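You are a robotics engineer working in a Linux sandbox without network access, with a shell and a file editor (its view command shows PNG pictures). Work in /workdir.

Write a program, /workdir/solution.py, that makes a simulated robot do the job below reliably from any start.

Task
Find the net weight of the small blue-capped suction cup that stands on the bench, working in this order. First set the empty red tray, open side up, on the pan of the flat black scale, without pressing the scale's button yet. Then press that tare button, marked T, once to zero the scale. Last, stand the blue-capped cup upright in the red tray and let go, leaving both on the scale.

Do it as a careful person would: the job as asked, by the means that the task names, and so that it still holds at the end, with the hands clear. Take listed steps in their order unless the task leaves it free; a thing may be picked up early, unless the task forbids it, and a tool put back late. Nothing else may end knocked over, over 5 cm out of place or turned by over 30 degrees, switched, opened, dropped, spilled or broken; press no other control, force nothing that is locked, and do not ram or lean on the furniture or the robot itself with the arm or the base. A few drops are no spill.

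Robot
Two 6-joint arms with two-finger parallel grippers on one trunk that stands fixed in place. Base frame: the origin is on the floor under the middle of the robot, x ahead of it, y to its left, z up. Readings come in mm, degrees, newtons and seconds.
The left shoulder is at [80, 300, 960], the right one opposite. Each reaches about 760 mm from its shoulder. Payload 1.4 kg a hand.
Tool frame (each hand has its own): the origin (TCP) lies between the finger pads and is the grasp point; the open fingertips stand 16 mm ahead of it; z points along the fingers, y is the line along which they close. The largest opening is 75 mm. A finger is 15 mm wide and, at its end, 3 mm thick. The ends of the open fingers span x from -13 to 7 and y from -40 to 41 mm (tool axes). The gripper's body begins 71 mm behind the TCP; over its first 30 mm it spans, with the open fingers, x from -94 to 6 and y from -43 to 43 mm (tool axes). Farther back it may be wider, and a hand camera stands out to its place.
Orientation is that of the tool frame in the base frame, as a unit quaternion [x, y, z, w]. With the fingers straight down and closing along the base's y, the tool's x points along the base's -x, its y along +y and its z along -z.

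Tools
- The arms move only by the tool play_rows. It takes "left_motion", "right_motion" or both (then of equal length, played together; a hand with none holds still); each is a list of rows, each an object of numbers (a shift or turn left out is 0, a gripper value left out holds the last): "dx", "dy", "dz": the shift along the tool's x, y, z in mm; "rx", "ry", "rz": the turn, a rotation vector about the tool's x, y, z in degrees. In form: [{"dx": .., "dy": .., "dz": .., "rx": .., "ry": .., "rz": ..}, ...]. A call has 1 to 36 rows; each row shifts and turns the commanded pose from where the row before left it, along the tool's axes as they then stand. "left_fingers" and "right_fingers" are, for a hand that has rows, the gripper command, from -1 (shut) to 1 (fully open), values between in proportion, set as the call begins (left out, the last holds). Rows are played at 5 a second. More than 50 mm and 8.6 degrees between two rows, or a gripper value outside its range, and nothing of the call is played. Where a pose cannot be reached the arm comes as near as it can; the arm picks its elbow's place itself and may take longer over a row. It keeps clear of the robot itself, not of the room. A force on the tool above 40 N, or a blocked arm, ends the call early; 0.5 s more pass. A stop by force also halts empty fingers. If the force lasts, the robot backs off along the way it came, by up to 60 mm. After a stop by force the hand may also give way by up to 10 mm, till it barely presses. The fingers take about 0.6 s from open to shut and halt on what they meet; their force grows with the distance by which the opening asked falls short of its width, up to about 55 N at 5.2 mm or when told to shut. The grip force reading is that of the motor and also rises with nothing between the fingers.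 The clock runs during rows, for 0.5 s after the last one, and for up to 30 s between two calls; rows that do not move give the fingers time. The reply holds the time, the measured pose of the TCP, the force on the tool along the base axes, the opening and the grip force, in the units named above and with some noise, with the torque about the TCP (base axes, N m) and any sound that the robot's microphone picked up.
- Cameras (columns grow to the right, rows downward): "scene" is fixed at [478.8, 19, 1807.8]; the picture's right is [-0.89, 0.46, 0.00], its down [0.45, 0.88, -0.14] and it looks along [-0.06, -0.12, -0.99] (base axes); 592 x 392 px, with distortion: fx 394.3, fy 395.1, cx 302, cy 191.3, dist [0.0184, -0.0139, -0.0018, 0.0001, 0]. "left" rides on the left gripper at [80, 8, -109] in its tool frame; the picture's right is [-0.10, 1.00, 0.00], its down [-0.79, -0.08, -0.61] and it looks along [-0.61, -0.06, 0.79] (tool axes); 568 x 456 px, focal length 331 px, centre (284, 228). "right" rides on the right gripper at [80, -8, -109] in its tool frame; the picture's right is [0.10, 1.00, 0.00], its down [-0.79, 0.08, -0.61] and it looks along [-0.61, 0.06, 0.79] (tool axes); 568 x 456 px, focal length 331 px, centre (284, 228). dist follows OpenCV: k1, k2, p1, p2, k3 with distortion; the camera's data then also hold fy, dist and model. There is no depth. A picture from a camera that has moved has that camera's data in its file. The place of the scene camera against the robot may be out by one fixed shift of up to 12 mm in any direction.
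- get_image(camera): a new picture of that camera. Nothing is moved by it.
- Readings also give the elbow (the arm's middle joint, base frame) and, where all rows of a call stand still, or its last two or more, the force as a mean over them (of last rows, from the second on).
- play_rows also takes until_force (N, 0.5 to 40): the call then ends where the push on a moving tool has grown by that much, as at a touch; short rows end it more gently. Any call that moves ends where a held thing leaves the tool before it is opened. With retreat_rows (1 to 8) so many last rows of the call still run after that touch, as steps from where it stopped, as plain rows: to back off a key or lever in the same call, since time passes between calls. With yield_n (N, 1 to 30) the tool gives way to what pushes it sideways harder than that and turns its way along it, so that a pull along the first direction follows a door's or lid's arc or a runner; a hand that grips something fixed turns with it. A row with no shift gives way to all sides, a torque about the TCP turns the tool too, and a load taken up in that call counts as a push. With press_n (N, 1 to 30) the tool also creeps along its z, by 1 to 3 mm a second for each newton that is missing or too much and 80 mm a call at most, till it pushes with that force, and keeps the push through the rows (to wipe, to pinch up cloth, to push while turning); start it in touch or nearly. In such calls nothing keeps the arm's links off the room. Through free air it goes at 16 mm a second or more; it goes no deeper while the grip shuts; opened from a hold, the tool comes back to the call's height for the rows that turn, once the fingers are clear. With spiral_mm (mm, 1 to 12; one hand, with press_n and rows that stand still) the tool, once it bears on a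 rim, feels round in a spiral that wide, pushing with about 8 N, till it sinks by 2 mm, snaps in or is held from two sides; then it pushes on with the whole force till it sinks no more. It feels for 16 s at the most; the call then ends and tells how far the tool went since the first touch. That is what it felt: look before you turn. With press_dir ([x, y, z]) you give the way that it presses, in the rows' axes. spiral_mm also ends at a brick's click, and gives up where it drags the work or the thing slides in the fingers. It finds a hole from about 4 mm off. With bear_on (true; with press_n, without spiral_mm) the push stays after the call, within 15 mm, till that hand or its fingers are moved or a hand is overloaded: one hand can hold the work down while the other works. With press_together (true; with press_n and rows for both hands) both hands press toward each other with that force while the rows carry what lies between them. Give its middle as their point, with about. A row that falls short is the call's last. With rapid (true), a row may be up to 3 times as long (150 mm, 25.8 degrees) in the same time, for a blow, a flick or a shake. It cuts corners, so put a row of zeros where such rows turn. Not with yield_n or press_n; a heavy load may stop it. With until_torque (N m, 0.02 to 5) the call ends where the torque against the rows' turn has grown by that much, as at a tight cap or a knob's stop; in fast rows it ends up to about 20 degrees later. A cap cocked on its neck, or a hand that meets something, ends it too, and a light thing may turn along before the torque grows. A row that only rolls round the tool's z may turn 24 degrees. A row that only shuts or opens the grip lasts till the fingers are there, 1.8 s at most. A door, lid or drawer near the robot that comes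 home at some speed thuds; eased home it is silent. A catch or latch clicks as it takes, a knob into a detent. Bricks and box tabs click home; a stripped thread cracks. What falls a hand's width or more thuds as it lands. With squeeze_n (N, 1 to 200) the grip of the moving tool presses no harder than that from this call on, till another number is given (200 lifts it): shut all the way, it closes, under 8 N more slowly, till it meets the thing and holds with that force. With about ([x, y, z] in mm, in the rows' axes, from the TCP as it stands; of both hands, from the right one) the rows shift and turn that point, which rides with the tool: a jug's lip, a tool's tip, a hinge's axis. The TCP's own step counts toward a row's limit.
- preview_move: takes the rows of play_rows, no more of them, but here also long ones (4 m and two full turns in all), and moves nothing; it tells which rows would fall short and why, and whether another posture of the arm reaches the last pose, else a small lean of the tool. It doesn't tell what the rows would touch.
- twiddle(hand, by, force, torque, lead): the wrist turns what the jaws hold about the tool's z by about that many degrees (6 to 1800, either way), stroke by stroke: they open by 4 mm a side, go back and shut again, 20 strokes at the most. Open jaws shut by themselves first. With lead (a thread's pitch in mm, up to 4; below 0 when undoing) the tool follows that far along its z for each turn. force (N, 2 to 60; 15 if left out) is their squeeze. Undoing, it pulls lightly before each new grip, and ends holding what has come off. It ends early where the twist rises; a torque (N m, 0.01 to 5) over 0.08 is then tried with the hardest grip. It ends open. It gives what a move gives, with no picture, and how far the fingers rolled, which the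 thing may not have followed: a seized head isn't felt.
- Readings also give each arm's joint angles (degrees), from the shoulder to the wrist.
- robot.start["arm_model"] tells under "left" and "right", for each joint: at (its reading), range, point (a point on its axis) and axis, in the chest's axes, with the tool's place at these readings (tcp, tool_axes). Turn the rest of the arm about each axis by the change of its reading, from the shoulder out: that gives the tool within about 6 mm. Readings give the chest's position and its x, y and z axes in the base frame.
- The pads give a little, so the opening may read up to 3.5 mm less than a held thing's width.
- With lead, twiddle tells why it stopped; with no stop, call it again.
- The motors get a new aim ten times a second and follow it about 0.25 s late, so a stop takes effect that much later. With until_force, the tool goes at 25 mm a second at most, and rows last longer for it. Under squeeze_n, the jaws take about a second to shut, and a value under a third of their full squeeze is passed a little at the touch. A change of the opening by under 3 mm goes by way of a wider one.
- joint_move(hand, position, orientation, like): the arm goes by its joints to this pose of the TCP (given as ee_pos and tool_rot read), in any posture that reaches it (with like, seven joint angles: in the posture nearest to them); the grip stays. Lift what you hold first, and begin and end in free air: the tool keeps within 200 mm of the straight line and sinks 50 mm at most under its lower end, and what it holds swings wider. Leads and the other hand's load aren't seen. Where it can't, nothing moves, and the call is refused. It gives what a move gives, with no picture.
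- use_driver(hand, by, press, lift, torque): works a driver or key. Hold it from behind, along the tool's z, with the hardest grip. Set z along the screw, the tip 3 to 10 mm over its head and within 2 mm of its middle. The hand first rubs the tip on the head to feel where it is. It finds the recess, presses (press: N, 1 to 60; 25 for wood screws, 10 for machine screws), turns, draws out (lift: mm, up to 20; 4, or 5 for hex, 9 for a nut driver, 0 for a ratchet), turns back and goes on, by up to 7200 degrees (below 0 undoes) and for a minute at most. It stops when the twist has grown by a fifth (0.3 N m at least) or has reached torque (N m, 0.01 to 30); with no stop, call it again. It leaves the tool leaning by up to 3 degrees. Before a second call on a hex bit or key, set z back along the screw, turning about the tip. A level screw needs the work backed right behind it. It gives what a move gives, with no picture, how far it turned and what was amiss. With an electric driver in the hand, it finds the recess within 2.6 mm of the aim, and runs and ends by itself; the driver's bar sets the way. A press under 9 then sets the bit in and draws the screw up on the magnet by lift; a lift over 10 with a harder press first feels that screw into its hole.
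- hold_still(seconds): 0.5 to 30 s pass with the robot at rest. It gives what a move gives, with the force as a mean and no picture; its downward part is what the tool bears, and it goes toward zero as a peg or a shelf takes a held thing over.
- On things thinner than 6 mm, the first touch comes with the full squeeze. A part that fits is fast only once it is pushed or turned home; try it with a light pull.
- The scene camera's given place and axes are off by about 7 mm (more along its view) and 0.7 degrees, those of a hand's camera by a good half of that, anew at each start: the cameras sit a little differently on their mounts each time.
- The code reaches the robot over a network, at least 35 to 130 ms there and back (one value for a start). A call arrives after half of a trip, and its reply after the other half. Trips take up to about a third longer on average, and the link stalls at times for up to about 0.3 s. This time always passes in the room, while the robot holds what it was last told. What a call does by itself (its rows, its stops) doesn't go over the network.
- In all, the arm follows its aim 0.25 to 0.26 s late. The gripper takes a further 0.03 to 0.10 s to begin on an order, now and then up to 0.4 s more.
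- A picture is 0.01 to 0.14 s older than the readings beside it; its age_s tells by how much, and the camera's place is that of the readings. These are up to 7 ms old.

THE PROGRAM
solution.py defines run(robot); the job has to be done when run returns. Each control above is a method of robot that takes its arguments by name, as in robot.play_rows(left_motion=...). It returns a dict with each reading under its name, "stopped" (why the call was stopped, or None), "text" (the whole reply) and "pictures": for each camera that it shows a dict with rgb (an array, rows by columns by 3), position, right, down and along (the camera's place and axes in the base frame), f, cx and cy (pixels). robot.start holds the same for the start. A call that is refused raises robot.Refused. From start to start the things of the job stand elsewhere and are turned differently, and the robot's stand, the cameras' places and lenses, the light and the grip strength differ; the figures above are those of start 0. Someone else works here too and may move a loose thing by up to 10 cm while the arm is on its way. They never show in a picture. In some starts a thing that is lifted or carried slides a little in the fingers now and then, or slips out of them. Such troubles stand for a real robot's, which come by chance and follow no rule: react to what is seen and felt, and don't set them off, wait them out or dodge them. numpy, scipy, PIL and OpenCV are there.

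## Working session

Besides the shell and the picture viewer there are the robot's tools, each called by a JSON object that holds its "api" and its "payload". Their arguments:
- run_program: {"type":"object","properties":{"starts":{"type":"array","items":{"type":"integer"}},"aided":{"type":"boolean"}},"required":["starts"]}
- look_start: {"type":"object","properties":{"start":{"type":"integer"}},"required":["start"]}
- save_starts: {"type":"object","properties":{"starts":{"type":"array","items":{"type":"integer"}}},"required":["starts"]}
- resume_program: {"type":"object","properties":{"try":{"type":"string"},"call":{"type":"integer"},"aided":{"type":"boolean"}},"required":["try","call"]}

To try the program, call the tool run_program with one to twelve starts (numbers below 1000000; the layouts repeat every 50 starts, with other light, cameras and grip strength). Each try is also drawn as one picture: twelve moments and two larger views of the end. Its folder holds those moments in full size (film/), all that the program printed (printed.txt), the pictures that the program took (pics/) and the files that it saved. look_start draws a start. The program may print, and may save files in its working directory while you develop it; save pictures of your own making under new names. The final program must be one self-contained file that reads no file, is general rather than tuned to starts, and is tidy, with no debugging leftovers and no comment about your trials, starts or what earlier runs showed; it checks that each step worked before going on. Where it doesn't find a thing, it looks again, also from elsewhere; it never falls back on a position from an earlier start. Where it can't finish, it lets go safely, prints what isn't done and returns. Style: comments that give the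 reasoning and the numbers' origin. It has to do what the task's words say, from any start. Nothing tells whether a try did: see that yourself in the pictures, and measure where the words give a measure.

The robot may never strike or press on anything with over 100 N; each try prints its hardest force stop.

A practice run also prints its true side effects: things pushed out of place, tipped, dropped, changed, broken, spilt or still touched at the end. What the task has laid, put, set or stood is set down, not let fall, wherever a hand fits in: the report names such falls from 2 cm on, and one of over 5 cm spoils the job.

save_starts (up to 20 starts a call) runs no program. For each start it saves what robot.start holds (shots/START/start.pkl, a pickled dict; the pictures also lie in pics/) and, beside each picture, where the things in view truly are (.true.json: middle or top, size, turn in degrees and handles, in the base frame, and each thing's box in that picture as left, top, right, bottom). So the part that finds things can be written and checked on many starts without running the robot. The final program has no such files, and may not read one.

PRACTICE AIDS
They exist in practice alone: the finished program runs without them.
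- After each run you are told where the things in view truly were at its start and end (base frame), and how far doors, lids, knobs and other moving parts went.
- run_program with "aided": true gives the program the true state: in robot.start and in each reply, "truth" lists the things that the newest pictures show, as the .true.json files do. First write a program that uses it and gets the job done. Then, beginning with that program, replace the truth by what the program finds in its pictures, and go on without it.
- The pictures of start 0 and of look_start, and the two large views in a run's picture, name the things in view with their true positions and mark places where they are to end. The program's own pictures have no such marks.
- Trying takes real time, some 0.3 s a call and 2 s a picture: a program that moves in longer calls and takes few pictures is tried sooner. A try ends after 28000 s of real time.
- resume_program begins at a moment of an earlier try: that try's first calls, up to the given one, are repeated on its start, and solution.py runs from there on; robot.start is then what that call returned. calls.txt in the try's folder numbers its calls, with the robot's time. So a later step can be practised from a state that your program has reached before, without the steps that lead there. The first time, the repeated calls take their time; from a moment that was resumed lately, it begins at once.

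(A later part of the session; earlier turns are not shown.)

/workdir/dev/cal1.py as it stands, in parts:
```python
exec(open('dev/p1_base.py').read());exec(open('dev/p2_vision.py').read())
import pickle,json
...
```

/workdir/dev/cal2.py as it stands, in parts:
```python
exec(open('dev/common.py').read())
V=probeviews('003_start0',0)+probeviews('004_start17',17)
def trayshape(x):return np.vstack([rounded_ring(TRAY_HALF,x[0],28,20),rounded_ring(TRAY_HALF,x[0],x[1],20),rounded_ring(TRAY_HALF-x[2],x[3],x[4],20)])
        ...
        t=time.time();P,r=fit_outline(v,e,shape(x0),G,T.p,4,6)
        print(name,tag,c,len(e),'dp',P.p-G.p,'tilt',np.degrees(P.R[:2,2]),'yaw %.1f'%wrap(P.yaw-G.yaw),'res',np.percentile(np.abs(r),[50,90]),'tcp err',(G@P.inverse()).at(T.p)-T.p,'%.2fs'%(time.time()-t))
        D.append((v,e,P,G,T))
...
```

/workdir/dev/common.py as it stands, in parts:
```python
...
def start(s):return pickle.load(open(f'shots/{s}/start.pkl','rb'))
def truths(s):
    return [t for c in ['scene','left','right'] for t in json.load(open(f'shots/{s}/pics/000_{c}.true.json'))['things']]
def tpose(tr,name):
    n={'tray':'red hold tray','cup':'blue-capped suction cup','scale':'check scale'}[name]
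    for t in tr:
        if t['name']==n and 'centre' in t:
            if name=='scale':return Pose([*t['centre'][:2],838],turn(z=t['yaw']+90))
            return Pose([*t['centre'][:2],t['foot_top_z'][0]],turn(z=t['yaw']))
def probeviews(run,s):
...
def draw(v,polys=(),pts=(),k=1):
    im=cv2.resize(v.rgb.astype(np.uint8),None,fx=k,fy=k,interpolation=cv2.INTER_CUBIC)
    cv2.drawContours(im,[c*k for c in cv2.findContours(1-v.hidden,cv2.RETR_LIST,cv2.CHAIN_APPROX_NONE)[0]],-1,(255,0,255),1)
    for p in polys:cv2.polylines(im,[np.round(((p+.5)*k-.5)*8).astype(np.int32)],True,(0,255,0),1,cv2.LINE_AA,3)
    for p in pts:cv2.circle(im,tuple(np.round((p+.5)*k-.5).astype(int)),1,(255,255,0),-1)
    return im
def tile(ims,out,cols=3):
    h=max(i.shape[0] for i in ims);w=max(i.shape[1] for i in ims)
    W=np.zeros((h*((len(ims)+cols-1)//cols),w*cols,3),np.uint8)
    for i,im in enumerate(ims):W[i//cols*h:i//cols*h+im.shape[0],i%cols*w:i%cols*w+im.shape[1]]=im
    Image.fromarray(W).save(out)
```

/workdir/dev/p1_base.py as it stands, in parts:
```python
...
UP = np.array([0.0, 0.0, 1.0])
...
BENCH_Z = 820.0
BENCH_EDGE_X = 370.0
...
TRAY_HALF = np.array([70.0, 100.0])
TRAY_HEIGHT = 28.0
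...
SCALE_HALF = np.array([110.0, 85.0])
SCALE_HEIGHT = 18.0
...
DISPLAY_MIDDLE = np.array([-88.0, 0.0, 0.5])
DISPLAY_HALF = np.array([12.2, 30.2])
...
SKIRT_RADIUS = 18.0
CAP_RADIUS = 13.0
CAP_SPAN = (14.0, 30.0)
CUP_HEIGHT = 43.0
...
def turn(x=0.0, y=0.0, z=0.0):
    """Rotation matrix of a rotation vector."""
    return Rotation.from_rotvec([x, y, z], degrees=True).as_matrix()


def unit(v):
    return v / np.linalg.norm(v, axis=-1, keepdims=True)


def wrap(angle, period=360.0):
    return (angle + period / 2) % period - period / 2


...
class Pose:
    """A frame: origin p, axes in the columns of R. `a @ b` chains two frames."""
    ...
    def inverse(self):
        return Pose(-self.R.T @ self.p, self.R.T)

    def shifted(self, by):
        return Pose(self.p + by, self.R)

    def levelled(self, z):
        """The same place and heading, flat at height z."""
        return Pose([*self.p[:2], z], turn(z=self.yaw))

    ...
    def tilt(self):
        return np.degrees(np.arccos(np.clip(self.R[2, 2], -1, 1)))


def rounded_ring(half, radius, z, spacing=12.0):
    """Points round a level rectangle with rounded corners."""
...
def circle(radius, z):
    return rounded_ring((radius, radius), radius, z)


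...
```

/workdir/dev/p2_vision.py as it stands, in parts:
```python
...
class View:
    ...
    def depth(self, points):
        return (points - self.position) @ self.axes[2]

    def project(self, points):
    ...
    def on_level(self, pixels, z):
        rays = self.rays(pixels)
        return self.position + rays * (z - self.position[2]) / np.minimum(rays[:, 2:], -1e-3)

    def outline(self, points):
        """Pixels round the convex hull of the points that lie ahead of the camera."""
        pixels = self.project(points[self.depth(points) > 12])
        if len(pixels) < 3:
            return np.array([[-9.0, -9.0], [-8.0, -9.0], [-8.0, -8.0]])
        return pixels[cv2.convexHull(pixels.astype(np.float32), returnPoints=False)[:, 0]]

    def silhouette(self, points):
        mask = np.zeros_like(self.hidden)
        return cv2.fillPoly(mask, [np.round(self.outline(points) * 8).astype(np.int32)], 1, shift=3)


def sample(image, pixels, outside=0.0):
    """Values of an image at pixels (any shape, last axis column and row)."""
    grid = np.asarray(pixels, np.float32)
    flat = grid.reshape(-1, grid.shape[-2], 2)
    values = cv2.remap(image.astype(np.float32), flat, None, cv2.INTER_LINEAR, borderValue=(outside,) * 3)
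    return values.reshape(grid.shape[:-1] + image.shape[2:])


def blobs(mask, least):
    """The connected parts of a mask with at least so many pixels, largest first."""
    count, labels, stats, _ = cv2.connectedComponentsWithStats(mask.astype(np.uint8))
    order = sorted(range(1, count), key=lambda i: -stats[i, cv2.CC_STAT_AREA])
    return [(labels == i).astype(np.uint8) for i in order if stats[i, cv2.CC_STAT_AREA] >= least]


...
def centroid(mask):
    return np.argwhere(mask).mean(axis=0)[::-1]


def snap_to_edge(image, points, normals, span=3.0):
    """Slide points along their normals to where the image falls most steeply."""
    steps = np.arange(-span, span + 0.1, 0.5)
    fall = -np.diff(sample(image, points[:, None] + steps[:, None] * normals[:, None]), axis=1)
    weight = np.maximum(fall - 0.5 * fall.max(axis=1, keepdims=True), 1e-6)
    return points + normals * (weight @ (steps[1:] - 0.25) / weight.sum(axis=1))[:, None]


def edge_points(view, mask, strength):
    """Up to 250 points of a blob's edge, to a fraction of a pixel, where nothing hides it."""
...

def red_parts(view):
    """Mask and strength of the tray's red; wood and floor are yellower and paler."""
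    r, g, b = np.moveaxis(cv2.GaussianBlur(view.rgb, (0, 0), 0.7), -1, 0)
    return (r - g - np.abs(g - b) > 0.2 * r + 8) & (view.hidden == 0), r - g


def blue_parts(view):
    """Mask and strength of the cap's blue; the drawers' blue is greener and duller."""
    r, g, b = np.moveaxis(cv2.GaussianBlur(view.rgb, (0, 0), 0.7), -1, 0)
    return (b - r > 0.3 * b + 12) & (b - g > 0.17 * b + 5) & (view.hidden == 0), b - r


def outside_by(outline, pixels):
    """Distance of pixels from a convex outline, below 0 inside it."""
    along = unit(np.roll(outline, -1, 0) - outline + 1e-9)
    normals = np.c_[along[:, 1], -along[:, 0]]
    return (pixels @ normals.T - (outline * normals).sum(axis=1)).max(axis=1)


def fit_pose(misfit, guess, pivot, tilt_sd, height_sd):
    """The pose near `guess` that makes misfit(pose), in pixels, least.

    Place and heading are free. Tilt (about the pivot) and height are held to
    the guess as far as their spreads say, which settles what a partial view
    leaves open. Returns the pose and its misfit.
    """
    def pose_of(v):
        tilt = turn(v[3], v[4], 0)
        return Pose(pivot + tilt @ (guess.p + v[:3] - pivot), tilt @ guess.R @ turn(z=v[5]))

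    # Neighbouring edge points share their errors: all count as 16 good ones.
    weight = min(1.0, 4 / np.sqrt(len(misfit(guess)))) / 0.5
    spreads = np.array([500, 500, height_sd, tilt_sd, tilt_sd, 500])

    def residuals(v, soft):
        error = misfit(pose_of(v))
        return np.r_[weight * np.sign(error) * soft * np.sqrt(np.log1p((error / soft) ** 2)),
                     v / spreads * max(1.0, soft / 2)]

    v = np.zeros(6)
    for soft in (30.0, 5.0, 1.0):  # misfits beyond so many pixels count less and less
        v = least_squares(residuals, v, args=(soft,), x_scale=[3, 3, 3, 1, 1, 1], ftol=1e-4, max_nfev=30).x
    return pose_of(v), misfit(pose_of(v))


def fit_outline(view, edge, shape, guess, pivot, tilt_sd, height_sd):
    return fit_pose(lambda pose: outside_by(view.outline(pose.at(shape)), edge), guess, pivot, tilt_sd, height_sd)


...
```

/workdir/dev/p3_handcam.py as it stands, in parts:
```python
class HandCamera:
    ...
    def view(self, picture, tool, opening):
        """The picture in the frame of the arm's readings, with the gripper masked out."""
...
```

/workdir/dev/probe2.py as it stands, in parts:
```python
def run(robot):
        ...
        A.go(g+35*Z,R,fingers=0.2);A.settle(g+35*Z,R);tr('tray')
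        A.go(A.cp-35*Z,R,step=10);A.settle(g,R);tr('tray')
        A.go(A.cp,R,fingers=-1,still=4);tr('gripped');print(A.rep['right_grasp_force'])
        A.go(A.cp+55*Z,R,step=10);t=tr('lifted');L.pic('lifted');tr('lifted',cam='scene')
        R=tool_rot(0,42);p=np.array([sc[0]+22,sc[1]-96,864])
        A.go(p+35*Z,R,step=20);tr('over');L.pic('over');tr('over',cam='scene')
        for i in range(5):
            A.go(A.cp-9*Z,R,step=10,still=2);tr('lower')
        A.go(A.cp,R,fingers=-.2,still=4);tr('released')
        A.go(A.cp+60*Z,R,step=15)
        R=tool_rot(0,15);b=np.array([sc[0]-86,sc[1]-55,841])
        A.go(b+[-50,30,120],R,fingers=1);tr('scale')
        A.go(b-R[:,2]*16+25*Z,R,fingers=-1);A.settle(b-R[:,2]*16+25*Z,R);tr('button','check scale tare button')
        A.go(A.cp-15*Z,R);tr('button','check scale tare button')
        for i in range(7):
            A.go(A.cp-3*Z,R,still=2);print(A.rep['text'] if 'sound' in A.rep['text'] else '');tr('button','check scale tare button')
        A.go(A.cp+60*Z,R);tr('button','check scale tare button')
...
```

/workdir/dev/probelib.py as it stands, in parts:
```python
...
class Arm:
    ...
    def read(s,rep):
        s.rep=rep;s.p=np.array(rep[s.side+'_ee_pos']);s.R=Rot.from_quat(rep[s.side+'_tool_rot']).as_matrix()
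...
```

View /workdir/pics/a.png

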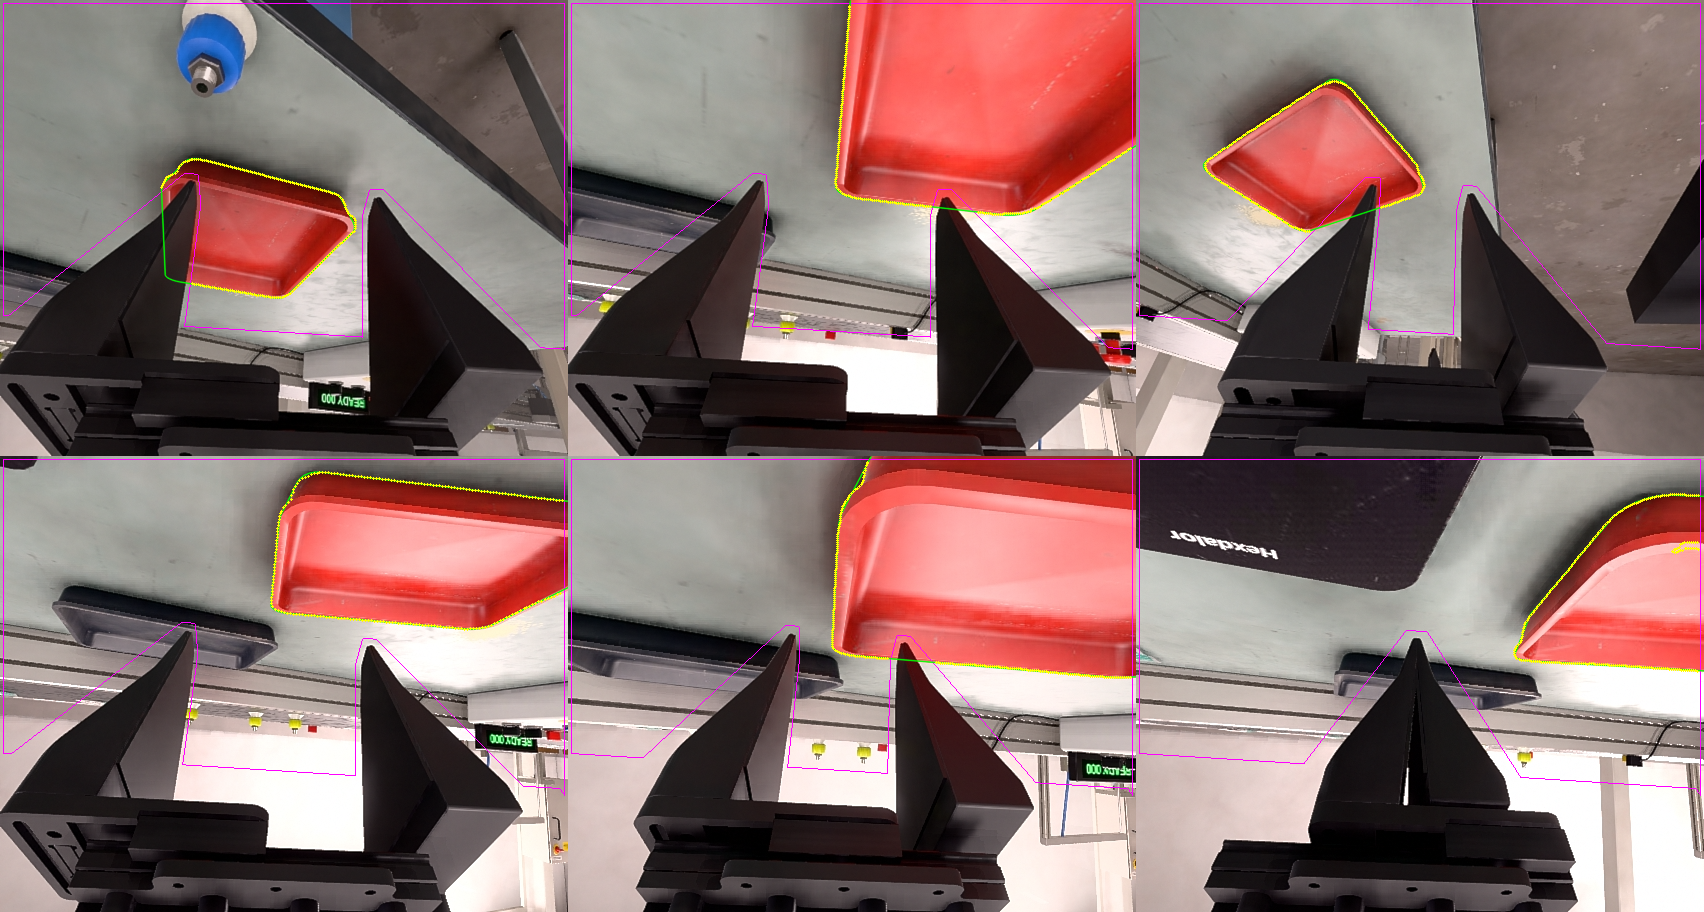

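View /workdir/pics/b.png

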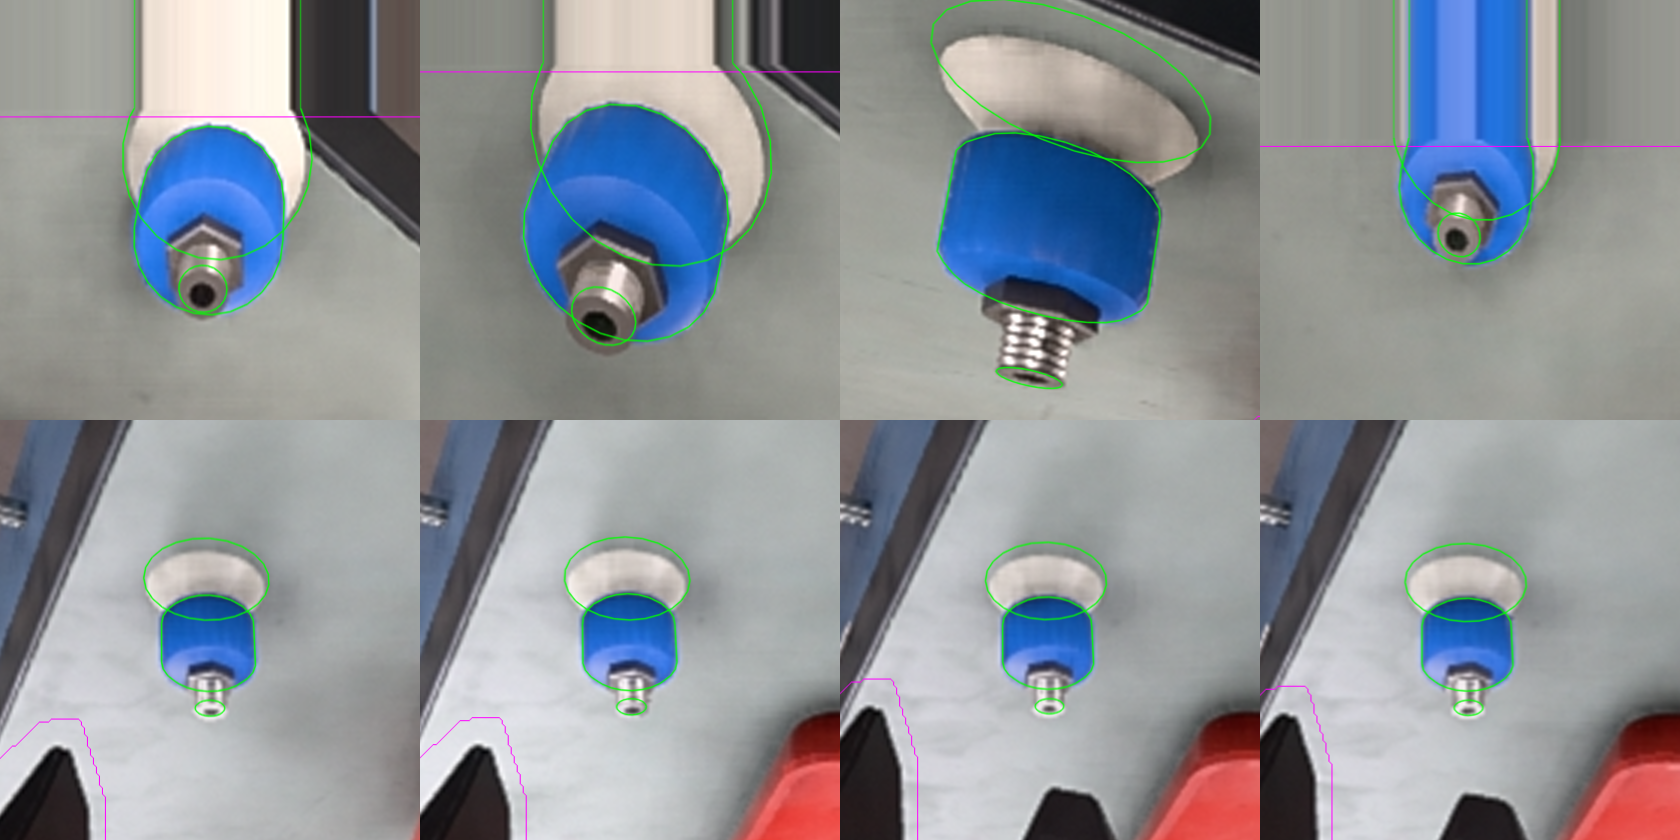

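```bash
cd /workdir; python3 - <<'E'
s=open('dev/p2_vision.py').read()
s=s.replace("> 0.2 * r + 8)","> np.minimum(0.2 * r + 8, 38))")
s=s.replace("""    return fit_pose(lambda pose: outside_by(view.outline(pose.at(shape)), edge), guess, pivot, tilt_sd, height_sd)
""","""    \"\"\"Fit a shape, given as a list of convex parts, to points of its outline.\"\"\"
    def misfit(pose):
        return np.min([outside_by(view.outline(pose.at(part)), edge) for part in shape], axis=0)

    return fit_pose(misfit, guess, pivot, tilt_sd, height_sd)
""")
open('dev/p2_vision.py','w').write(s)
E
cat > dev/cal3.py <<'E'
exec(open('dev/common.py').read())
V=probeviews('003_start0',0)+probeviews('004_start17',17)
def trayshape(x):return [np.vstack([rounded_ring(TRAY_HALF,x[0],28,20),rounded_ring(TRAY_HALF,x[0],x[1],20)]),
   np.vstack([rounded_ring(TRAY_HALF-x[2],x[0]-x[2],25,20),rounded_ring(TRAY_HALF-x[3],x[5],5,20),rounded_ring(TRAY_HALF-x[3]-1.6,x[5]-1.6,1.5,20),rounded_ring(TRAY_HALF-x[3]-5,x[5]-5,0,20)])]
def capshape(x):return np.vstack([circle(x[0]-x[3],x[1]),circle(x[0],x[1]+x[3]),circle(x[0],x[2]-x[4]),circle(x[0]-x[4],x[2])])
x0=np.array([18,25.5,5,8,0,14]);D=[]
for tag,c,v,T,tr in V:
    G=tpose(tr,'tray')
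    if G is None or tag in('gripped','lifted','lower','released'):continue
    m,st=red_parts(v);B=blobs(m,9000)
    if not B:continue
    e=edge_points(v,B[0],st);P,r=fit_outline(v,e,trayshape(x0),G,T.p,3,6);D.append((v,e,P,G,T,tr))
def res(z):
    sh=trayshape(z[:6]);o=[(z[:6]-x0)*.01]
    for (v,e,P,G,T,tr),w in zip(D,z[6:].reshape(-1,6)):
        Q=P@Pose(w[:3],turn(*w[3:]));o+=[np.min([outside_by(v.outline(Q.at(p)),e) for p in sh],0),w*.02]
    return np.concatenate(o)
z=least_squares(res,np.r_[x0,np.zeros(6*len(D))],loss='cauchy',f_scale=.5,max_nfev=25).x
print(z[:6],np.median(np.abs(res(z))));sh=trayshape(z[:6]);C=[]
for v,e,P,G,T,tr in D:
    P,r=fit_outline(v,e,sh,G,T.p,4,8)
    print('dp',P.p-G.p,'tilt',np.degrees(P.R[:2,2]),'yaw %.1f'%wrap(P.yaw-G.yaw),'res',np.percentile(np.abs(r),[50,90]),'tcp err',(G@P.inverse()).at(T.p)-T.p)
    K=tpose(tr,'cup')
    if K is None:continue
    K=P@G.inverse()@K;m,st=blue_parts(v);B=[b for b in blobs(m,300) if (b*v.silhouette(K.at(capshape([14,12,30,1,1])))).sum()>.3*b.sum()]
    if B:
        e=edge_points(v,B[0],st);e=e[outside_by(cv2.convexHull(e.astype(np.float32))[:,0].astype(float),e)>-.7];C.append((v,e,K))
def res(z):
    sh=capshape(z[:5]);o=[]
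    for (v,e,K),w in zip(C,z[5:].reshape(-1,3)):o+=[outside_by(v.outline(K.shifted(w).at(sh)),e),w*.2]
    return np.concatenate(o)
z=least_squares(res,np.r_[14,12,30,1.5,1.5,np.zeros(3*len(C))],loss='soft_l1',f_scale=.5).x;print(z[:5]);print(z[5:].reshape(-1,3))
ims=[]
for (v,e,K),w in zip(C,z[5:].reshape(-1,3)):
    P=K.shifted(w);im=draw(v,[v.outline(P.at(capshape(z[:5]))),v.project(P.at(circle(18,0))),v.project(P.at(circle(4.5,43)))],[],3);ims.append(cv2.getRectSubPix(im,(400,400),tuple(e.mean(0)*3)))
tile(ims[:4],'pics/b.png',4)
E
python3 dev/cal3.py
```

```text
{'left': (array([  83.62,  -11.29, -115.59]), array([0.91, 1.24])), 'right': (array([  77.  ,   -7.52, -103.71]), array([1.4 , 1.71]))}
{'left': (array([  71.68,   -7.79, -104.94]), array([1.07, 1.47])), 'right': (array([  76.79,   -5.25, -108.54]), array([0.92, 1.44]))}
[17.64 22.04  0.68  6.54 -0.   16.03] 0.14464177755465357
dp [-15.37  -5.3   -2.84] tilt [ 3.51 -0.65] yaw -0.3 res [0.15 0.39] tcp err [ 7.23  5.89 -6.25]
dp [-12.    -6.73  -4.63] tilt [ 3.27 -0.73] yaw -0.5 res [0.18 0.64] tcp err [ 7.44  6.31 -3.69]
dp [-11.35  -5.34   1.55] tilt [ 2.6  -1.14] yaw -0.3 res [0.05 0.14] tcp err [ 4.93  7.94 -3.  ]
dp [-7.29 -8.13  4.22] tilt [ 2.48 -0.96] yaw -0.1 res [0.11 0.47] tcp err [ 3.86  9.58 -2.14]
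dp [-17.04  -3.88   1.3 ] tilt [ 3.47 -0.74] yaw -0.5 res [0.18 0.38] tcp err [ 7.69  4.7  -8.97]
dp [-14.18  -5.43   0.64] tilt [ 3.73 -1.63] yaw -0.5 res [0.13 0.45] tcp err [ 3.91  8.77 -7.53]
dp [-2.41 -3.05  3.85] tilt [0.8  0.51] yaw -0.7 res [0.2  0.63] tcp err [ 2.23  1.46 -5.56]
dp [-1.23 -2.21  3.13] tilt [0.47 0.36] yaw -0.7 res [0.2  0.63] tcp err [ 1.82  0.85 -4.28]
dp [ 0.24 -1.05  2.3 ] tilt [0.4  0.18] yaw -0.6 res [0.28 0.6 ] tcp err [ 0.37  0.79 -2.66]
dp [-0.86 -3.11  4.68] tilt [1.2  0.16] yaw -0.6 res [0.26 0.69] tcp err [ 0.69  3.26 -4.33]
dp [24.95  5.06 -8.47] tilt [-6.22 -2.28] yaw 0.1 res [0.47 5.07] tcp err [-21.31  -3.69  11.6 ]
dp [-3.49 -3.94  4.47] tilt [1.55 0.53] yaw -0.3 res [0.25 0.62] tcp err [ 2.75  3.42 -5.74]
dp [-4.2  -4.27  3.18] tilt [0.48 0.25] yaw -1.0 res [0.1  0.29] tcp err [ 5.38  1.02 -5.  ]
dp [-7.26  0.78  2.29] tilt [ 0.1  -0.24] yaw -0.8 res [0.07 0.2 ] tcp err [ 6.13 -4.23 -3.04]
[13.31 11.27 30.91  2.23  3.45]
[[ 3.86  0.75 -0.9 ]
 [ 1.92  8.37 -0.06]
 [ 4.06  4.72 -2.15]
 [-1.88 -8.11  5.18]]
```

View /workdir/pics/b.png

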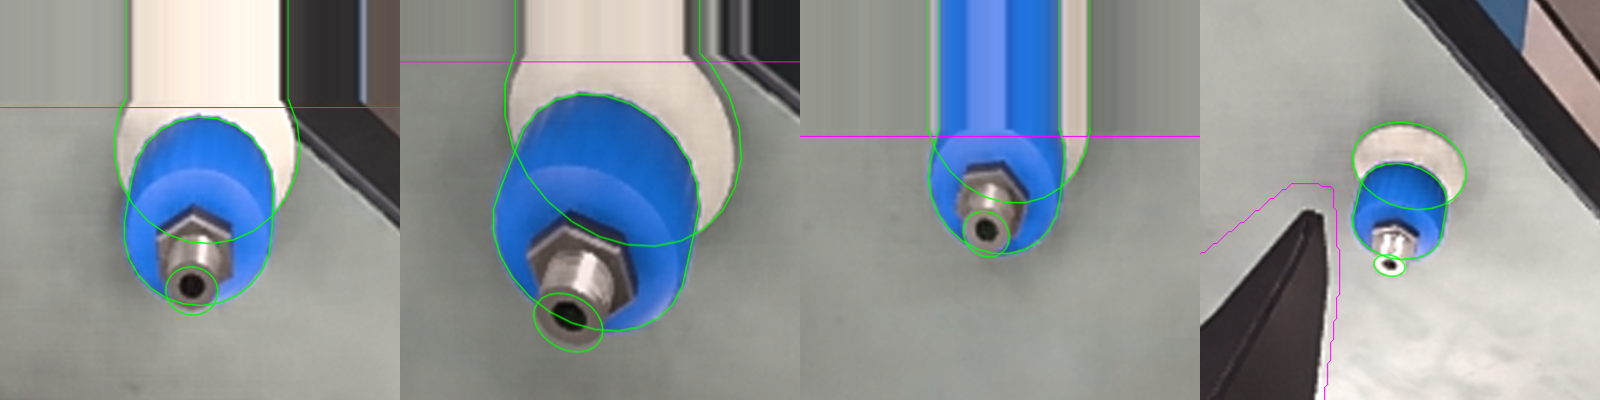

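```bash
cd /workdir; cat > dev/cal4.py <<'E'
exec(open('dev/common.py').read())
V=[x for x in probeviews('004_start17',17) if x[0] in('tray','gripped','lifted') and x[1]=='right']
def trayshape(x):return [np.vstack([rounded_ring(TRAY_HALF-x[6],x[0]-x[6],28,20),rounded_ring(TRAY_HALF,x[0],x[1],20)]),
   np.vstack([rounded_ring(TRAY_HALF-x[2],x[0]-x[2],25,20),rounded_ring(TRAY_HALF-x[3],x[5],x[4],20),rounded_ring(TRAY_HALF-x[3]-.3*x[4],x[5]-.3*x[4],.3*x[4],20),rounded_ring(TRAY_HALF-x[3]-x[4],x[5]-x[4],0,20)])]
x0=np.array([18,25.5,5,8,5,14,1]);D=[]
V=V[:7]+[x for x in probeviews('003_start0',0) if x[0] in('cup','tray','closed','half')]
for tag,c,v,T,tr in V:
    G=tpose(tr,'tray')
    if tag=='lifted':G=G@Pose([0,0,15],turn(x=8))
    m,st=red_parts(v);B=blobs(m,3000)
    e=edge_points(v,B[0],st);P,r=fit_outline(v,e,trayshape(x0),G,T.p,3,6);D.append((v,e,P,G,T,tr))
n=len(x0)
def res(z):
    sh=trayshape(z[:n]);o=[(z[:n]-x0)*.1]
    for (v,e,P,G,T,tr),w in zip(D,z[n:].reshape(-1,6)):
        Q=P@Pose(w[:3],turn(*w[3:]));o+=[np.min([outside_by(v.outline(Q.at(p)),e) for p in sh],0),w*.02]
    return np.concatenate(o)
z=least_squares(res,np.r_[x0,np.zeros(6*len(D))],loss='soft_l1',f_scale=1,max_nfev=40).x
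print(z[:n],np.percentile(np.abs(res(z)),[50,90,97]));sh=trayshape(z[:n]);ims=[]
for v,e,P,G,T,tr in D:
    P,r=fit_outline(v,e,sh,G,T.p,4,8)
    print('mid',P.at([0,0,14]),'dp',P.p-G.p,'tilt',np.degrees(P.R[:2,2]),'yaw %.1f'%wrap(P.yaw-G.yaw),'res',np.percentile(np.abs(r),[50,90]),'tcp in tray',P.inverse().at(T.p))
    ims.append(draw(v,[v.outline(P.at(p)) for p in sh],e,2)[:560,440:])
tile(ims[3:5],'pics/b.png',2)
E
python3 dev/cal4.py
```

```text
{'left': (array([  71.68,   -7.79, -104.94]), array([1.07, 1.47])), 'right': (array([  76.79,   -5.25, -108.54]), array([0.92, 1.44]))}
{'left': (array([  83.62,  -11.29, -115.59]), array([0.91, 1.24])), 'right': (array([  77.  ,   -7.52, -103.71]), array([1.4 , 1.71]))}
[18.06 23.03  5.13  4.35 11.14 18.97  0.15] [0.17 1.04 4.28]
mid [614.65   0.66 837.93] dp [-3.45 -3.44  3.93] tilt [0.39 0.4 ] yaw -0.7 res [0.19 0.66] tcp in tray [ 80.31  96.99 113.04]
mid [615.97   1.53 837.06] dp [-2.03 -2.54  3.06] tilt [-0.01  0.25] yaw -0.8 res [0.19 0.66] tcp in tray [ 81.04  97.25 114.74]
mid [617.99   2.86 835.76] dp [ 0.03 -1.13  1.76] tilt [-0.18 -0.03] yaw -0.6 res [0.25 0.59] tcp in tray [35.58 94.63 65.81]
mid [613.76  -0.33 840.16] dp [-4.61 -4.41  6.17] tilt [1.52 0.31] yaw -0.7 res [0.3  0.74] tcp in tray [-4.22 93.16 49.81]
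mid [638.49   7.46 826.13] dp [21.95  4.   -7.79] tilt [-5.98 -2.18] yaw 0.1 res [0.46 5.07] tcp in tray [18.68 92.15 35.04]
mid [608.87   5.7  840.78] dp [ -8.19 -10.81   6.79] tilt [0.25 2.12] yaw -0.1 res [0.44 7.02] tcp in tray [-9.63 90.21 19.78]
mid [601.14   8.71 846.57] dp [-8.94  4.55 -1.35] tilt [-3.76  4.78] yaw 7.8 res [0.7  5.19] tcp in tray [  6.05 106.    29.62]
mid [548.3    0.01 831.53] dp [-16.51  -5.81  -2.44] tilt [ 3.34 -0.77] yaw -0.4 res [0.11 0.33] tcp in tray [   8.03 -174.69  134.82]
mid [551.5   -1.32 829.45] dp [-13.24  -7.11  -4.53] tilt [ 3.04 -0.87] yaw -0.6 res [0.14 0.48] tcp in tray [   7.38 -171.44   87.07]
mid [550.62   1.54 823.  ] dp [-14.06  -4.37 -10.98] tilt [ 2.79 -0.39] yaw -0.5 res [0.2  0.82] tcp in tray [  21.57 -221.04   59.79]
mid [552.9    0.22 835.89] dp [-11.73  -5.5    1.91] tilt [ 2.59 -1.14] yaw -0.3 res [0.05 0.15] tcp in tray [  0.22 -44.22 142.16]
mid [557.06  -2.62 838.44] dp [-7.54 -8.38  4.45] tilt [ 2.47 -0.96] yaw -0.1 res [0.11 0.41] tcp in tray [60.64  5.4  83.13]
mid [546.71   1.46 835.73] dp [-18.1   -4.33   1.76] tilt [ 3.32 -0.87] yaw -0.5 res [0.13 0.32] tcp in tray [  63.52 -185.33  168.13]
mid [549.91  -0.64 835.2 ] dp [-14.98  -6.21   1.24] tilt [ 3.64 -1.76] yaw -0.6 res [0.15 0.39] tcp in tray [  57.31 -189.73  172.62]
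```

View /workdir/pics/b.png

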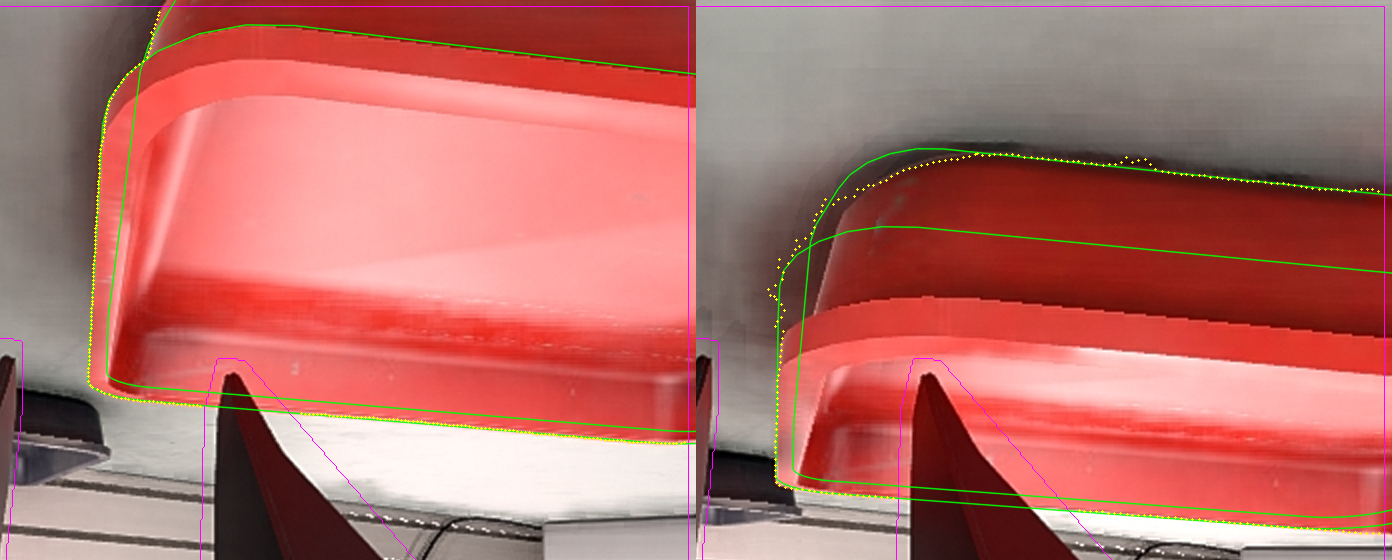

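```bash
cd /workdir; python3 - <<'E'
s=open('dev/p2_vision.py').read()
a=s.index('def red_parts');b=s.index('def blue_parts')
s=s[:a]+'''def red_parts(view):
    """Mask and strength of the tray's red.

    Wood is yellower. In the shade the red must be deep, to leave out its glow
    on the bench; in the light it may be pink with glare.
    """
    r, g, b = np.moveaxis(cv2.GaussianBlur(view.rgb, (0, 0), 0.7), -1, 0)
    least = np.interp(r, [0, 60, 140, 200, 255], [22, 36, 80, 62, 40])
    return (r - g - np.abs(g - b) > least) & (view.hidden == 0), r - g


'''+s[b:]
s=s.replace('''def fit_pose(misfit, guess, pivot, tilt_sd, height_sd):
    """The pose near `guess` that makes misfit(pose), in pixels, least.

    Place and heading are free. Tilt (about the pivot) and height are held to
    the guess as far as their spreads say, which settles what a partial view
    leaves open. Returns the pose and its misfit.
    """''','''def fit_pose(misfit, guess, pivot, doubt):
    """The pose near `guess` that makes misfit(pose), in pixels, least; and that misfit.

    `doubt` tells how far the guess may be off in place, height, tilt (about
    the pivot) and heading. It settles what a partial view leaves open.
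    """''').replace("spreads = np.array([500, 500, height_sd, tilt_sd, tilt_sd, 500])","spreads = np.repeat(doubt, [2, 1, 2, 1])")
s=s.replace("pivot, tilt_sd, height_sd","pivot, doubt")
s=s.replace('''    grid = np.asarray(pixels, np.float32)
    flat = grid.reshape(-1, grid.shape[-2], 2)''','''    grid = np.ascontiguousarray(pixels, np.float32)
    flat = grid.reshape(-1, grid.shape[-2], 2)''')
open('dev/p2_vision.py','w').write(s)
s=open('dev/p1_base.py').read()
s=s.replace("CAP_RADIUS = 13.0\nCAP_SPAN = (14.0, 30.0)","CAP_RADIUS = 14.0\nCAP_MIDDLE = np.array([0.0, 0.0, 21.0])")
s+='''# Outlines for fitting, as convex parts: the tray's lip and tub, the cup's blue cap.
TRAY_SHAPE = [np.vstack([rounded_ring(TRAY_HALF - inset, 18 - inset / 2, z, 20) for inset, z in part])
              for part in ([(0, 28), (0, 23)], [(4, 23), (7, 5), (8.5, 1.5), (12, 0)])]
CAP_SHAPE = [np.vstack([circle(CAP_RADIUS - inset, z) for inset, z in ((1.5, 12), (0, 13.5), (0, 28.5), (1.5, 30))])]
TRAY_RIM = rounded_ring(TRAY_HALF, 18, TRAY_HEIGHT, 20)
DISPLAY_CORNERS = DISPLAY_MIDDLE + np.array([(-1, -1, 0), (-1, 1, 0), (1, 1, 0), (1, -1, 0)]) * [*DISPLAY_HALF, 0]


'''
open('dev/p1_base.py','w').write(s)
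E
cat > dev/p4_scene.py <<'E'
# ---- The scene camera ----------------------------------------------------
class Scene(View):
    """The overhead picture, with a plan view of the part of the bench within reach."""

    CELL = 4.0
    ORIGIN = np.array([280.0, -760.0])
    CELLS = (175, 380)

    def __init__(self, picture):
        super().__init__(picture)
        cells = self.ORIGIN + self.CELL * np.moveaxis(np.indices(self.CELLS), 0, -1)
        self.plan_pixels = self.project(np.dstack([cells, np.full(self.CELLS, BENCH_Z + SCALE_HEIGHT)]))
        self.plan_seen = sample(self.hidden, self.plan_pixels, 1) == 0
        # Most of what lies ahead is bare bench, so the median is its colour in this light.
        ahead = self.plan_seen & (cells[..., 0] > BENCH_EDGE_X + 30)
        bench = np.median(sample(self.rgb, self.plan_pixels)[ahead], axis=0)
        r, g, b = np.moveaxis(np.log((cv2.GaussianBlur(self.rgb, (0, 0), 0.7) + 5) / (bench + 5)), -1, 0)
        # 1 on the pale green of bench and display; 0 on what is dark, or grey with glare.
        self.paleness = np.clip(1 + np.minimum(g, 0) + 7 * np.minimum(g - (r + b) / 2, 0), 0, 1)
        self.bare = (np.abs(g) < 0.42) & (np.abs(g - r) < 0.09) & (np.abs(g - b) < 0.12)

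    def scale(self):
        """The scale's frame: a dark slab of its size on the bench, with a pale display at one end."""
        body = np.vstack([rounded_ring(SCALE_HALF - inset, 15, 0) for inset in (5, 42, 65)])
        border = rounded_ring(SCALE_HALF + 12, 30, 0)
        display = DISPLAY_MIDDLE + np.array([(x, y, 0) for x in (-7, 0, 7) for y in (-25, -20, 20, 25)])
        plan = np.where(self.plan_seen, sample(self.paleness, self.plan_pixels), 0.5).astype(np.float32)
        best = (0.0, None)
        for yaw in range(-180, 180, 4):
            kernel = np.zeros((81, 81), np.float32)
            for points, weight in ((body, -2), (border, 1), (display, 1)):
                cells = np.round(points @ turn(z=yaw).T / self.CELL).astype(int) + 40
                np.add.at(kernel, (cells[:, 0], cells[:, 1]), weight / len(points))
            _, score, _, at = cv2.minMaxLoc(cv2.filter2D(plan, -1, kernel, borderType=cv2.BORDER_REPLICATE))
            if score > best[0]:
                place = self.ORIGIN + self.CELL * np.array(at[::-1])
                best = (score, Pose([*place, BENCH_Z + SCALE_HEIGHT], turn(z=yaw)))
        score, pose = best
        self.score = score
        if score < 0.85:  # 2 is a perfect match; the dark tray, having no display, stays below
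            return None
        slab = [rounded_ring(SCALE_HALF - inset, 20, z) for inset, z in ((0, -1), (3, -15))]
        for span in (4, 2.5):
            pixels = self.project(pose.at(slab[0]))
            outward = unit(self.project(pose.at(slab[0] + np.cross(np.gradient(slab[0], axis=0), UP))) - pixels)
            edge = snap_to_edge(-self.paleness, pixels, outward, span)[sample(self.hidden, pixels, 1) == 0]
            pose, _ = fit_outline(self, edge, [np.vstack(slab)], pose, pose.p, (20, 0.01, 0.01, 10))
        return pose.levelled(BENCH_Z + SCALE_HEIGHT)

    def area(self, blob, z):
        """A blob's size in mm^2 if it lies at height z."""
        return blob.sum() * (self.depth(self.on_level(centroid(blob), z))[0] / self.focal[0]) ** 2

    def tray(self, z=BENCH_Z, guess=None):
        """The tray's frame if its underside is at height z; a guess also gives its tilt."""
        mask, strength = red_parts(self)
        pieces = [b for b in blobs(mask, 40) if self.area(b, z) > 2500]  # a stop button has under 2000
        if not pieces:
            return None
        edge = np.vstack([edge_points(self, piece, strength) for piece in pieces]).astype(np.float32)
        edge = edge[outside_by(cv2.convexHull(edge)[:, 0], edge) > -2]  # drop bites taken out by an arm
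        middle, _, angle = cv2.minAreaRect(self.on_level(edge, z + TRAY_HEIGHT)[:, :2].astype(np.float32))
        guesses = [guess] if guess else [Pose([*middle, z], turn(z=angle + extra)) for extra in (0, 90)]
        fits = [fit_outline(self, edge, TRAY_SHAPE, g, g.p, (200, 0.01, 0.01, 90)) for g in guesses]
        pose, misfit = max(fits, key=lambda fit: np.mean(np.abs(fit[1]) < 1.5))
        return pose if np.mean(np.abs(misfit) < 2.5) > 0.6 else None

    def cups(self, z=BENCH_Z):
        """Places of the blue caps of the cup's size, if they stand at height z."""
        red = red_parts(self)[0]
        places = []
        for blob in blobs(cv2.morphologyEx(blue_parts(self)[0].astype(np.uint8), cv2.MORPH_CLOSE, np.ones((3, 3))), 12):
            place = self.on_level(centroid(blob), z + CAP_MIDDLE[2])[0] - CAP_MIDDLE
            # The control box's blue button has white all round it, not bench or tray.
            ground = sample(self.bare | red | (self.paleness < 0.2), self.project(place + circle(32, 0))).mean()
            if 200 < self.area(blob, z) < 1300 and ground > 0.3 and place[0] > BENCH_EDGE_X - 30:
                places.append(place)
            self.dbg = getattr(self, 'dbg', []) + [(place[:2].round().tolist(), int(self.area(blob, z)), round(float(ground), 2))]
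        return places


E
cat > dev/t_scene.py <<'E'
exec(open('dev/common.py').read())
ims=[]
for s in range(40):
    t=time.time();v=Scene(start(s)['pictures']['scene']);tr=truths(s)
    S,T,C=v.scale(),v.tray(),v.cups()
    f=lambda P,n:None if P is None else np.r_[(P.p-tpose(tr,n).p)[:2],wrap(P.yaw-tpose(tr,n).yaw,360 if n=='scale' else 180)].round(1)
    print(s,'%.2f'%v.score,f(S,'scale'),f(T,'tray'),[(c-tpose(tr,'cup').p)[:2].round().tolist() for c in C],v.dbg,'%.1fs'%(time.time()-t))
    if s in(18,19,24,25):ims+=[np.dstack([v.paleness*255]*3).astype(np.uint8)[::2,::2],(v.rgb*v.bare[...,None]).astype(np.uint8)[::2,::2]]
tile(ims,'pics/a.png',4)
E
python3 dev/t_scene.py
```

```text
0 1.43 [-3.7 -3.8  1. ] None [[-5.0, -1.0]] [([389.0, -66.0], 509, 1.0)] 0.5s
1 1.27 [  89.7  224.9 -175.7] None [[7.0, 6.0]] [([521.0, 315.0], 674, 1.0)] 0.5s
2 1.22 [-7.8  6.9  0.6] [-12.8   3.6   0.8] [[-12.0, 2.0]] [([657.0, -876.0], 3043, 0.8), ([457.0, 21.0], 472, 1.0)] 0.5s
3 1.35 [-9.6  0.8  0.1] [-10.5  -3.2  -0.3] [[-9.0, -3.0]] [([506.0, 212.0], 751, 1.0)] 0.5s
4 1.71 [-0.7 15.7 -0.6] [ 0.8 10.2 -0.1] [[201.0, -860.0], [1.0, 10.0]] [([675.0, -831.0], 1155, 0.6), ([475.0, 39.0], 551, 1.0)] 0.5s
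5 1.73 [ 2.7  0.1 -0.4] None [[6.0, 2.0]] [([493.0, 88.0], 652, 1.0)] 0.5s
6 1.31 [-6.7 -3.   1.1] None [[-9.0, 5.0]] [([498.0, 521.0], 735, 1.0)] 0.5s
7 1.51 [9.4 5.7 0.1] [11.1  3.1  0.3] [[10.0, 5.0]] [([471.0, 51.0], 515, 1.0)] 0.5s
8 1.36 [-1.4 -2.4  0.1] [-0.1 -3.9 -0.2] [[-3.0, -3.0]] [([452.0, 136.0], 729, 1.0)] 0.5s
9 1.62 [-9.1  5.9 -0.1] [-10.6   1.8  -0.4] [[-4.0, 3.0]] [([662.0, -823.0], 5279, 1.0), ([223.0, -746.0], 3063, 0.86), ([409.0, 86.0], 428, 1.0), ([263.0, -870.0], 613, 1.0)] 0.5s
10 1.48 [-8.4 -3.5 -0. ] [-7.9 -6.9  0.4] [[-7.0, -8.0]] [([484.0, 39.0], 507, 1.0)] 0.5s
11 1.66 [-1.3 -4.4  0.5] [-6.5 -6.6  0.1] [[-6.0, -5.0]] [([541.0, 230.0], 636, 0.94)] 0.5s
12 1.73 [ 19.1 -13.4   0.2] None [[19.0, -9.0]] [([702.0, -828.0], 1378, 0.58), ([575.0, 4.0], 636, 1.0)] 0.5s
13 1.69 [-4.6  0.9  0.9] None [[-10.0, 4.0]] [([409.0, 281.0], 760, 1.0)] 0.5s
14 1.38 [1.6 3.6 0.7] [1.1 0.1 0.2] [[-3.0, -5.0]] [([546.0, 309.0], 561, 0.9)] 0.5s
15 1.79 [15.9  5.2 -0.4] [15.5  4.7 -0.2] [[19.0, 1.0]] [([640.0, -841.0], 5648, 1.0), ([501.0, 63.0], 550, 1.0)] 0.5s
16 1.65 [-2.4 -6.8  0.4] [-6.4 -8.6 -0.3] [[-5.0, -6.0]] [([603.0, 172.0], 742, 0.99)] 0.5s
17 1.55 [-6.8  6.8 -0. ] [-4.8  3.8  0.3] [[-6.0, 5.0]] [([414.0, 68.0], 602, 1.0)] 0.5s
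18 1.19 [ 128.1  320.4 -105.4] None [[19.0, -14.0]] [([427.0, 212.0], 646, 0.87)] 0.4s
19 1.24 [4.2 9.3 0.2] None [[4.0, 15.0]] [([414.0, 235.0], 690, 0.95)] 0.4s
20 1.78 [-4.8 -9.8 -0.1] [-5.1 -7.5 -0.6] [[-4.0, -10.0]] [([483.0, 217.0], 565, 1.0)] 0.5s
21 1.70 [ 7.  12.7  0. ] [ 8.7  9.8 -0.4] [[10.0, 8.0]] [([511.0, 179.0], 441, 1.0)] 0.5s
22 1.70 [15.4 -1.4  0.2] [18.4 -2.6 -0.1] [[16.0, -3.0]] [([465.0, 465.0], 695, 0.91)] 0.5s
23 1.81 [13.4  1.2  0.2] [11.2 -1.4 -0.2] [[13.0, -4.0]] [([691.0, -639.0], 6337, 1.0), ([225.0, -560.0], 3166, 0.95), ([546.0, 217.0], 604, 1.0), ([262.0, -692.0], 339, 0.94)] 0.5s
24 1.30 [24.7  6.6 -0.6] [27.4  4.1  0.1] [[27.0, 6.0], [319.0, 398.0]] [([616.0, 201.0], 660, 1.0), ([908.0, 593.0], 400, 0.83)] 0.5s
25 1.78 [ 8.7 -1.6  0.2] [ 6.3 -4.1  0.2] [[8.0, -5.0], [476.0, 405.0]] [([409.0, 236.0], 643, 0.64), ([877.0, 646.0], 448, 0.86)] 0.5s
26 1.51 [-11.1  20.3  -0.3] [-8.1 18.  -0.1] [[-8.0, 15.0]] [([455.0, 330.0], 586, 1.0)] 0.5s
27 1.74 [-18.8  -2.5   0.3] [-17.4  -6.7  -1. ] [[-15.0, -10.0]] [([530.0, 311.0], 558, 1.0)] 0.5s
28 1.36 [18.3 15.4  0.8] [16.4 13.2  0.3] [[17.0, 12.0], [477.0, 344.0]] [([183.0, -786.0], 1201, 0.92), ([427.0, 252.0], 514, 0.98), ([887.0, 584.0], 442, 0.99)] 0.5s
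29 1.79 [-3.5 23.3  1. ] [-6. 25.  1.] [[-9.0, 21.0]] [([413.0, 350.0], 530, 1.0), ([874.0, 627.0], 171, 0.61)] 0.5s
30 1.62 [ 9.1  7.7 -0.2] None [[-77.0, -50.0], [9.0, 8.0], [-78.0, -166.0]] [([373.0, 54.0], 1021, 0.92), ([459.0, 112.0], 728, 1.0), ([372.0, -62.0], 469, 0.92), ([372.0, -153.0], 183, 0.99), ([395.0, -561.0], 128, 0.7)] 0.5s
31 1.75 [-4.4 12.5  0.2] [-42.4 -11.4 -89.3] [[-8.0, 11.0]] [([672.0, -811.0], 3402, 0.88), ([535.0, 5.0], 394, 1.0)] 0.5s
32 1.61 [ 0.8 -5.5  0.5] [ 0.7 -8.2  0.2] [[2.0, -12.0]] [([502.0, 151.0], 436, 0.8)] 0.5s
33 1.45 [-1.5  6.3 -0.3] None [[-1.0, 9.0]] [([432.0, 35.0], 652, 1.0)] 0.5s
34 1.83 [12.7  4.3  0.2] [11.5  0.7  0.4] [[12.0, -4.0]] [([501.0, 258.0], 560, 0.96)] 0.6s
35 1.30 [ 7.1 -5.8  0.1] None [[3.0, -3.0]] [([458.0, 172.0], 782, 1.0)] 0.5s
36 1.54 [5.8 9.8 0.9] [0.1 8.5 0.6] [[3.0, 5.0]] [([441.0, 100.0], 529, 1.0)] 0.5s
37 1.49 [3.6 3.1 0.5] [ 2.1 -0.2 -0.3] [[5.0, -1.0]] [([673.0, -818.0], 4603, 0.93), ([238.0, -656.0], 1285, 0.98), ([406.0, 200.0], 646, 0.94)] 0.5s
38 1.82 [ 19.4 -12.1   0.4] [ 18.2 -15.3   0.3] [[16.0, -16.0]] [([648.0, 226.0], 574, 1.0)] 0.5s
39 1.64 [10.5  0.8 -0.2] [12.4 -3.4 -1.3] [[13.0, -1.0]] [([680.0, -832.0], 6630, 1.0), ([236.0, -718.0], 2248, 0.91), ([406.0, 230.0], 740, 0.96), ([288.0, -818.0], 1038, 0.99)] 0.5s
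```

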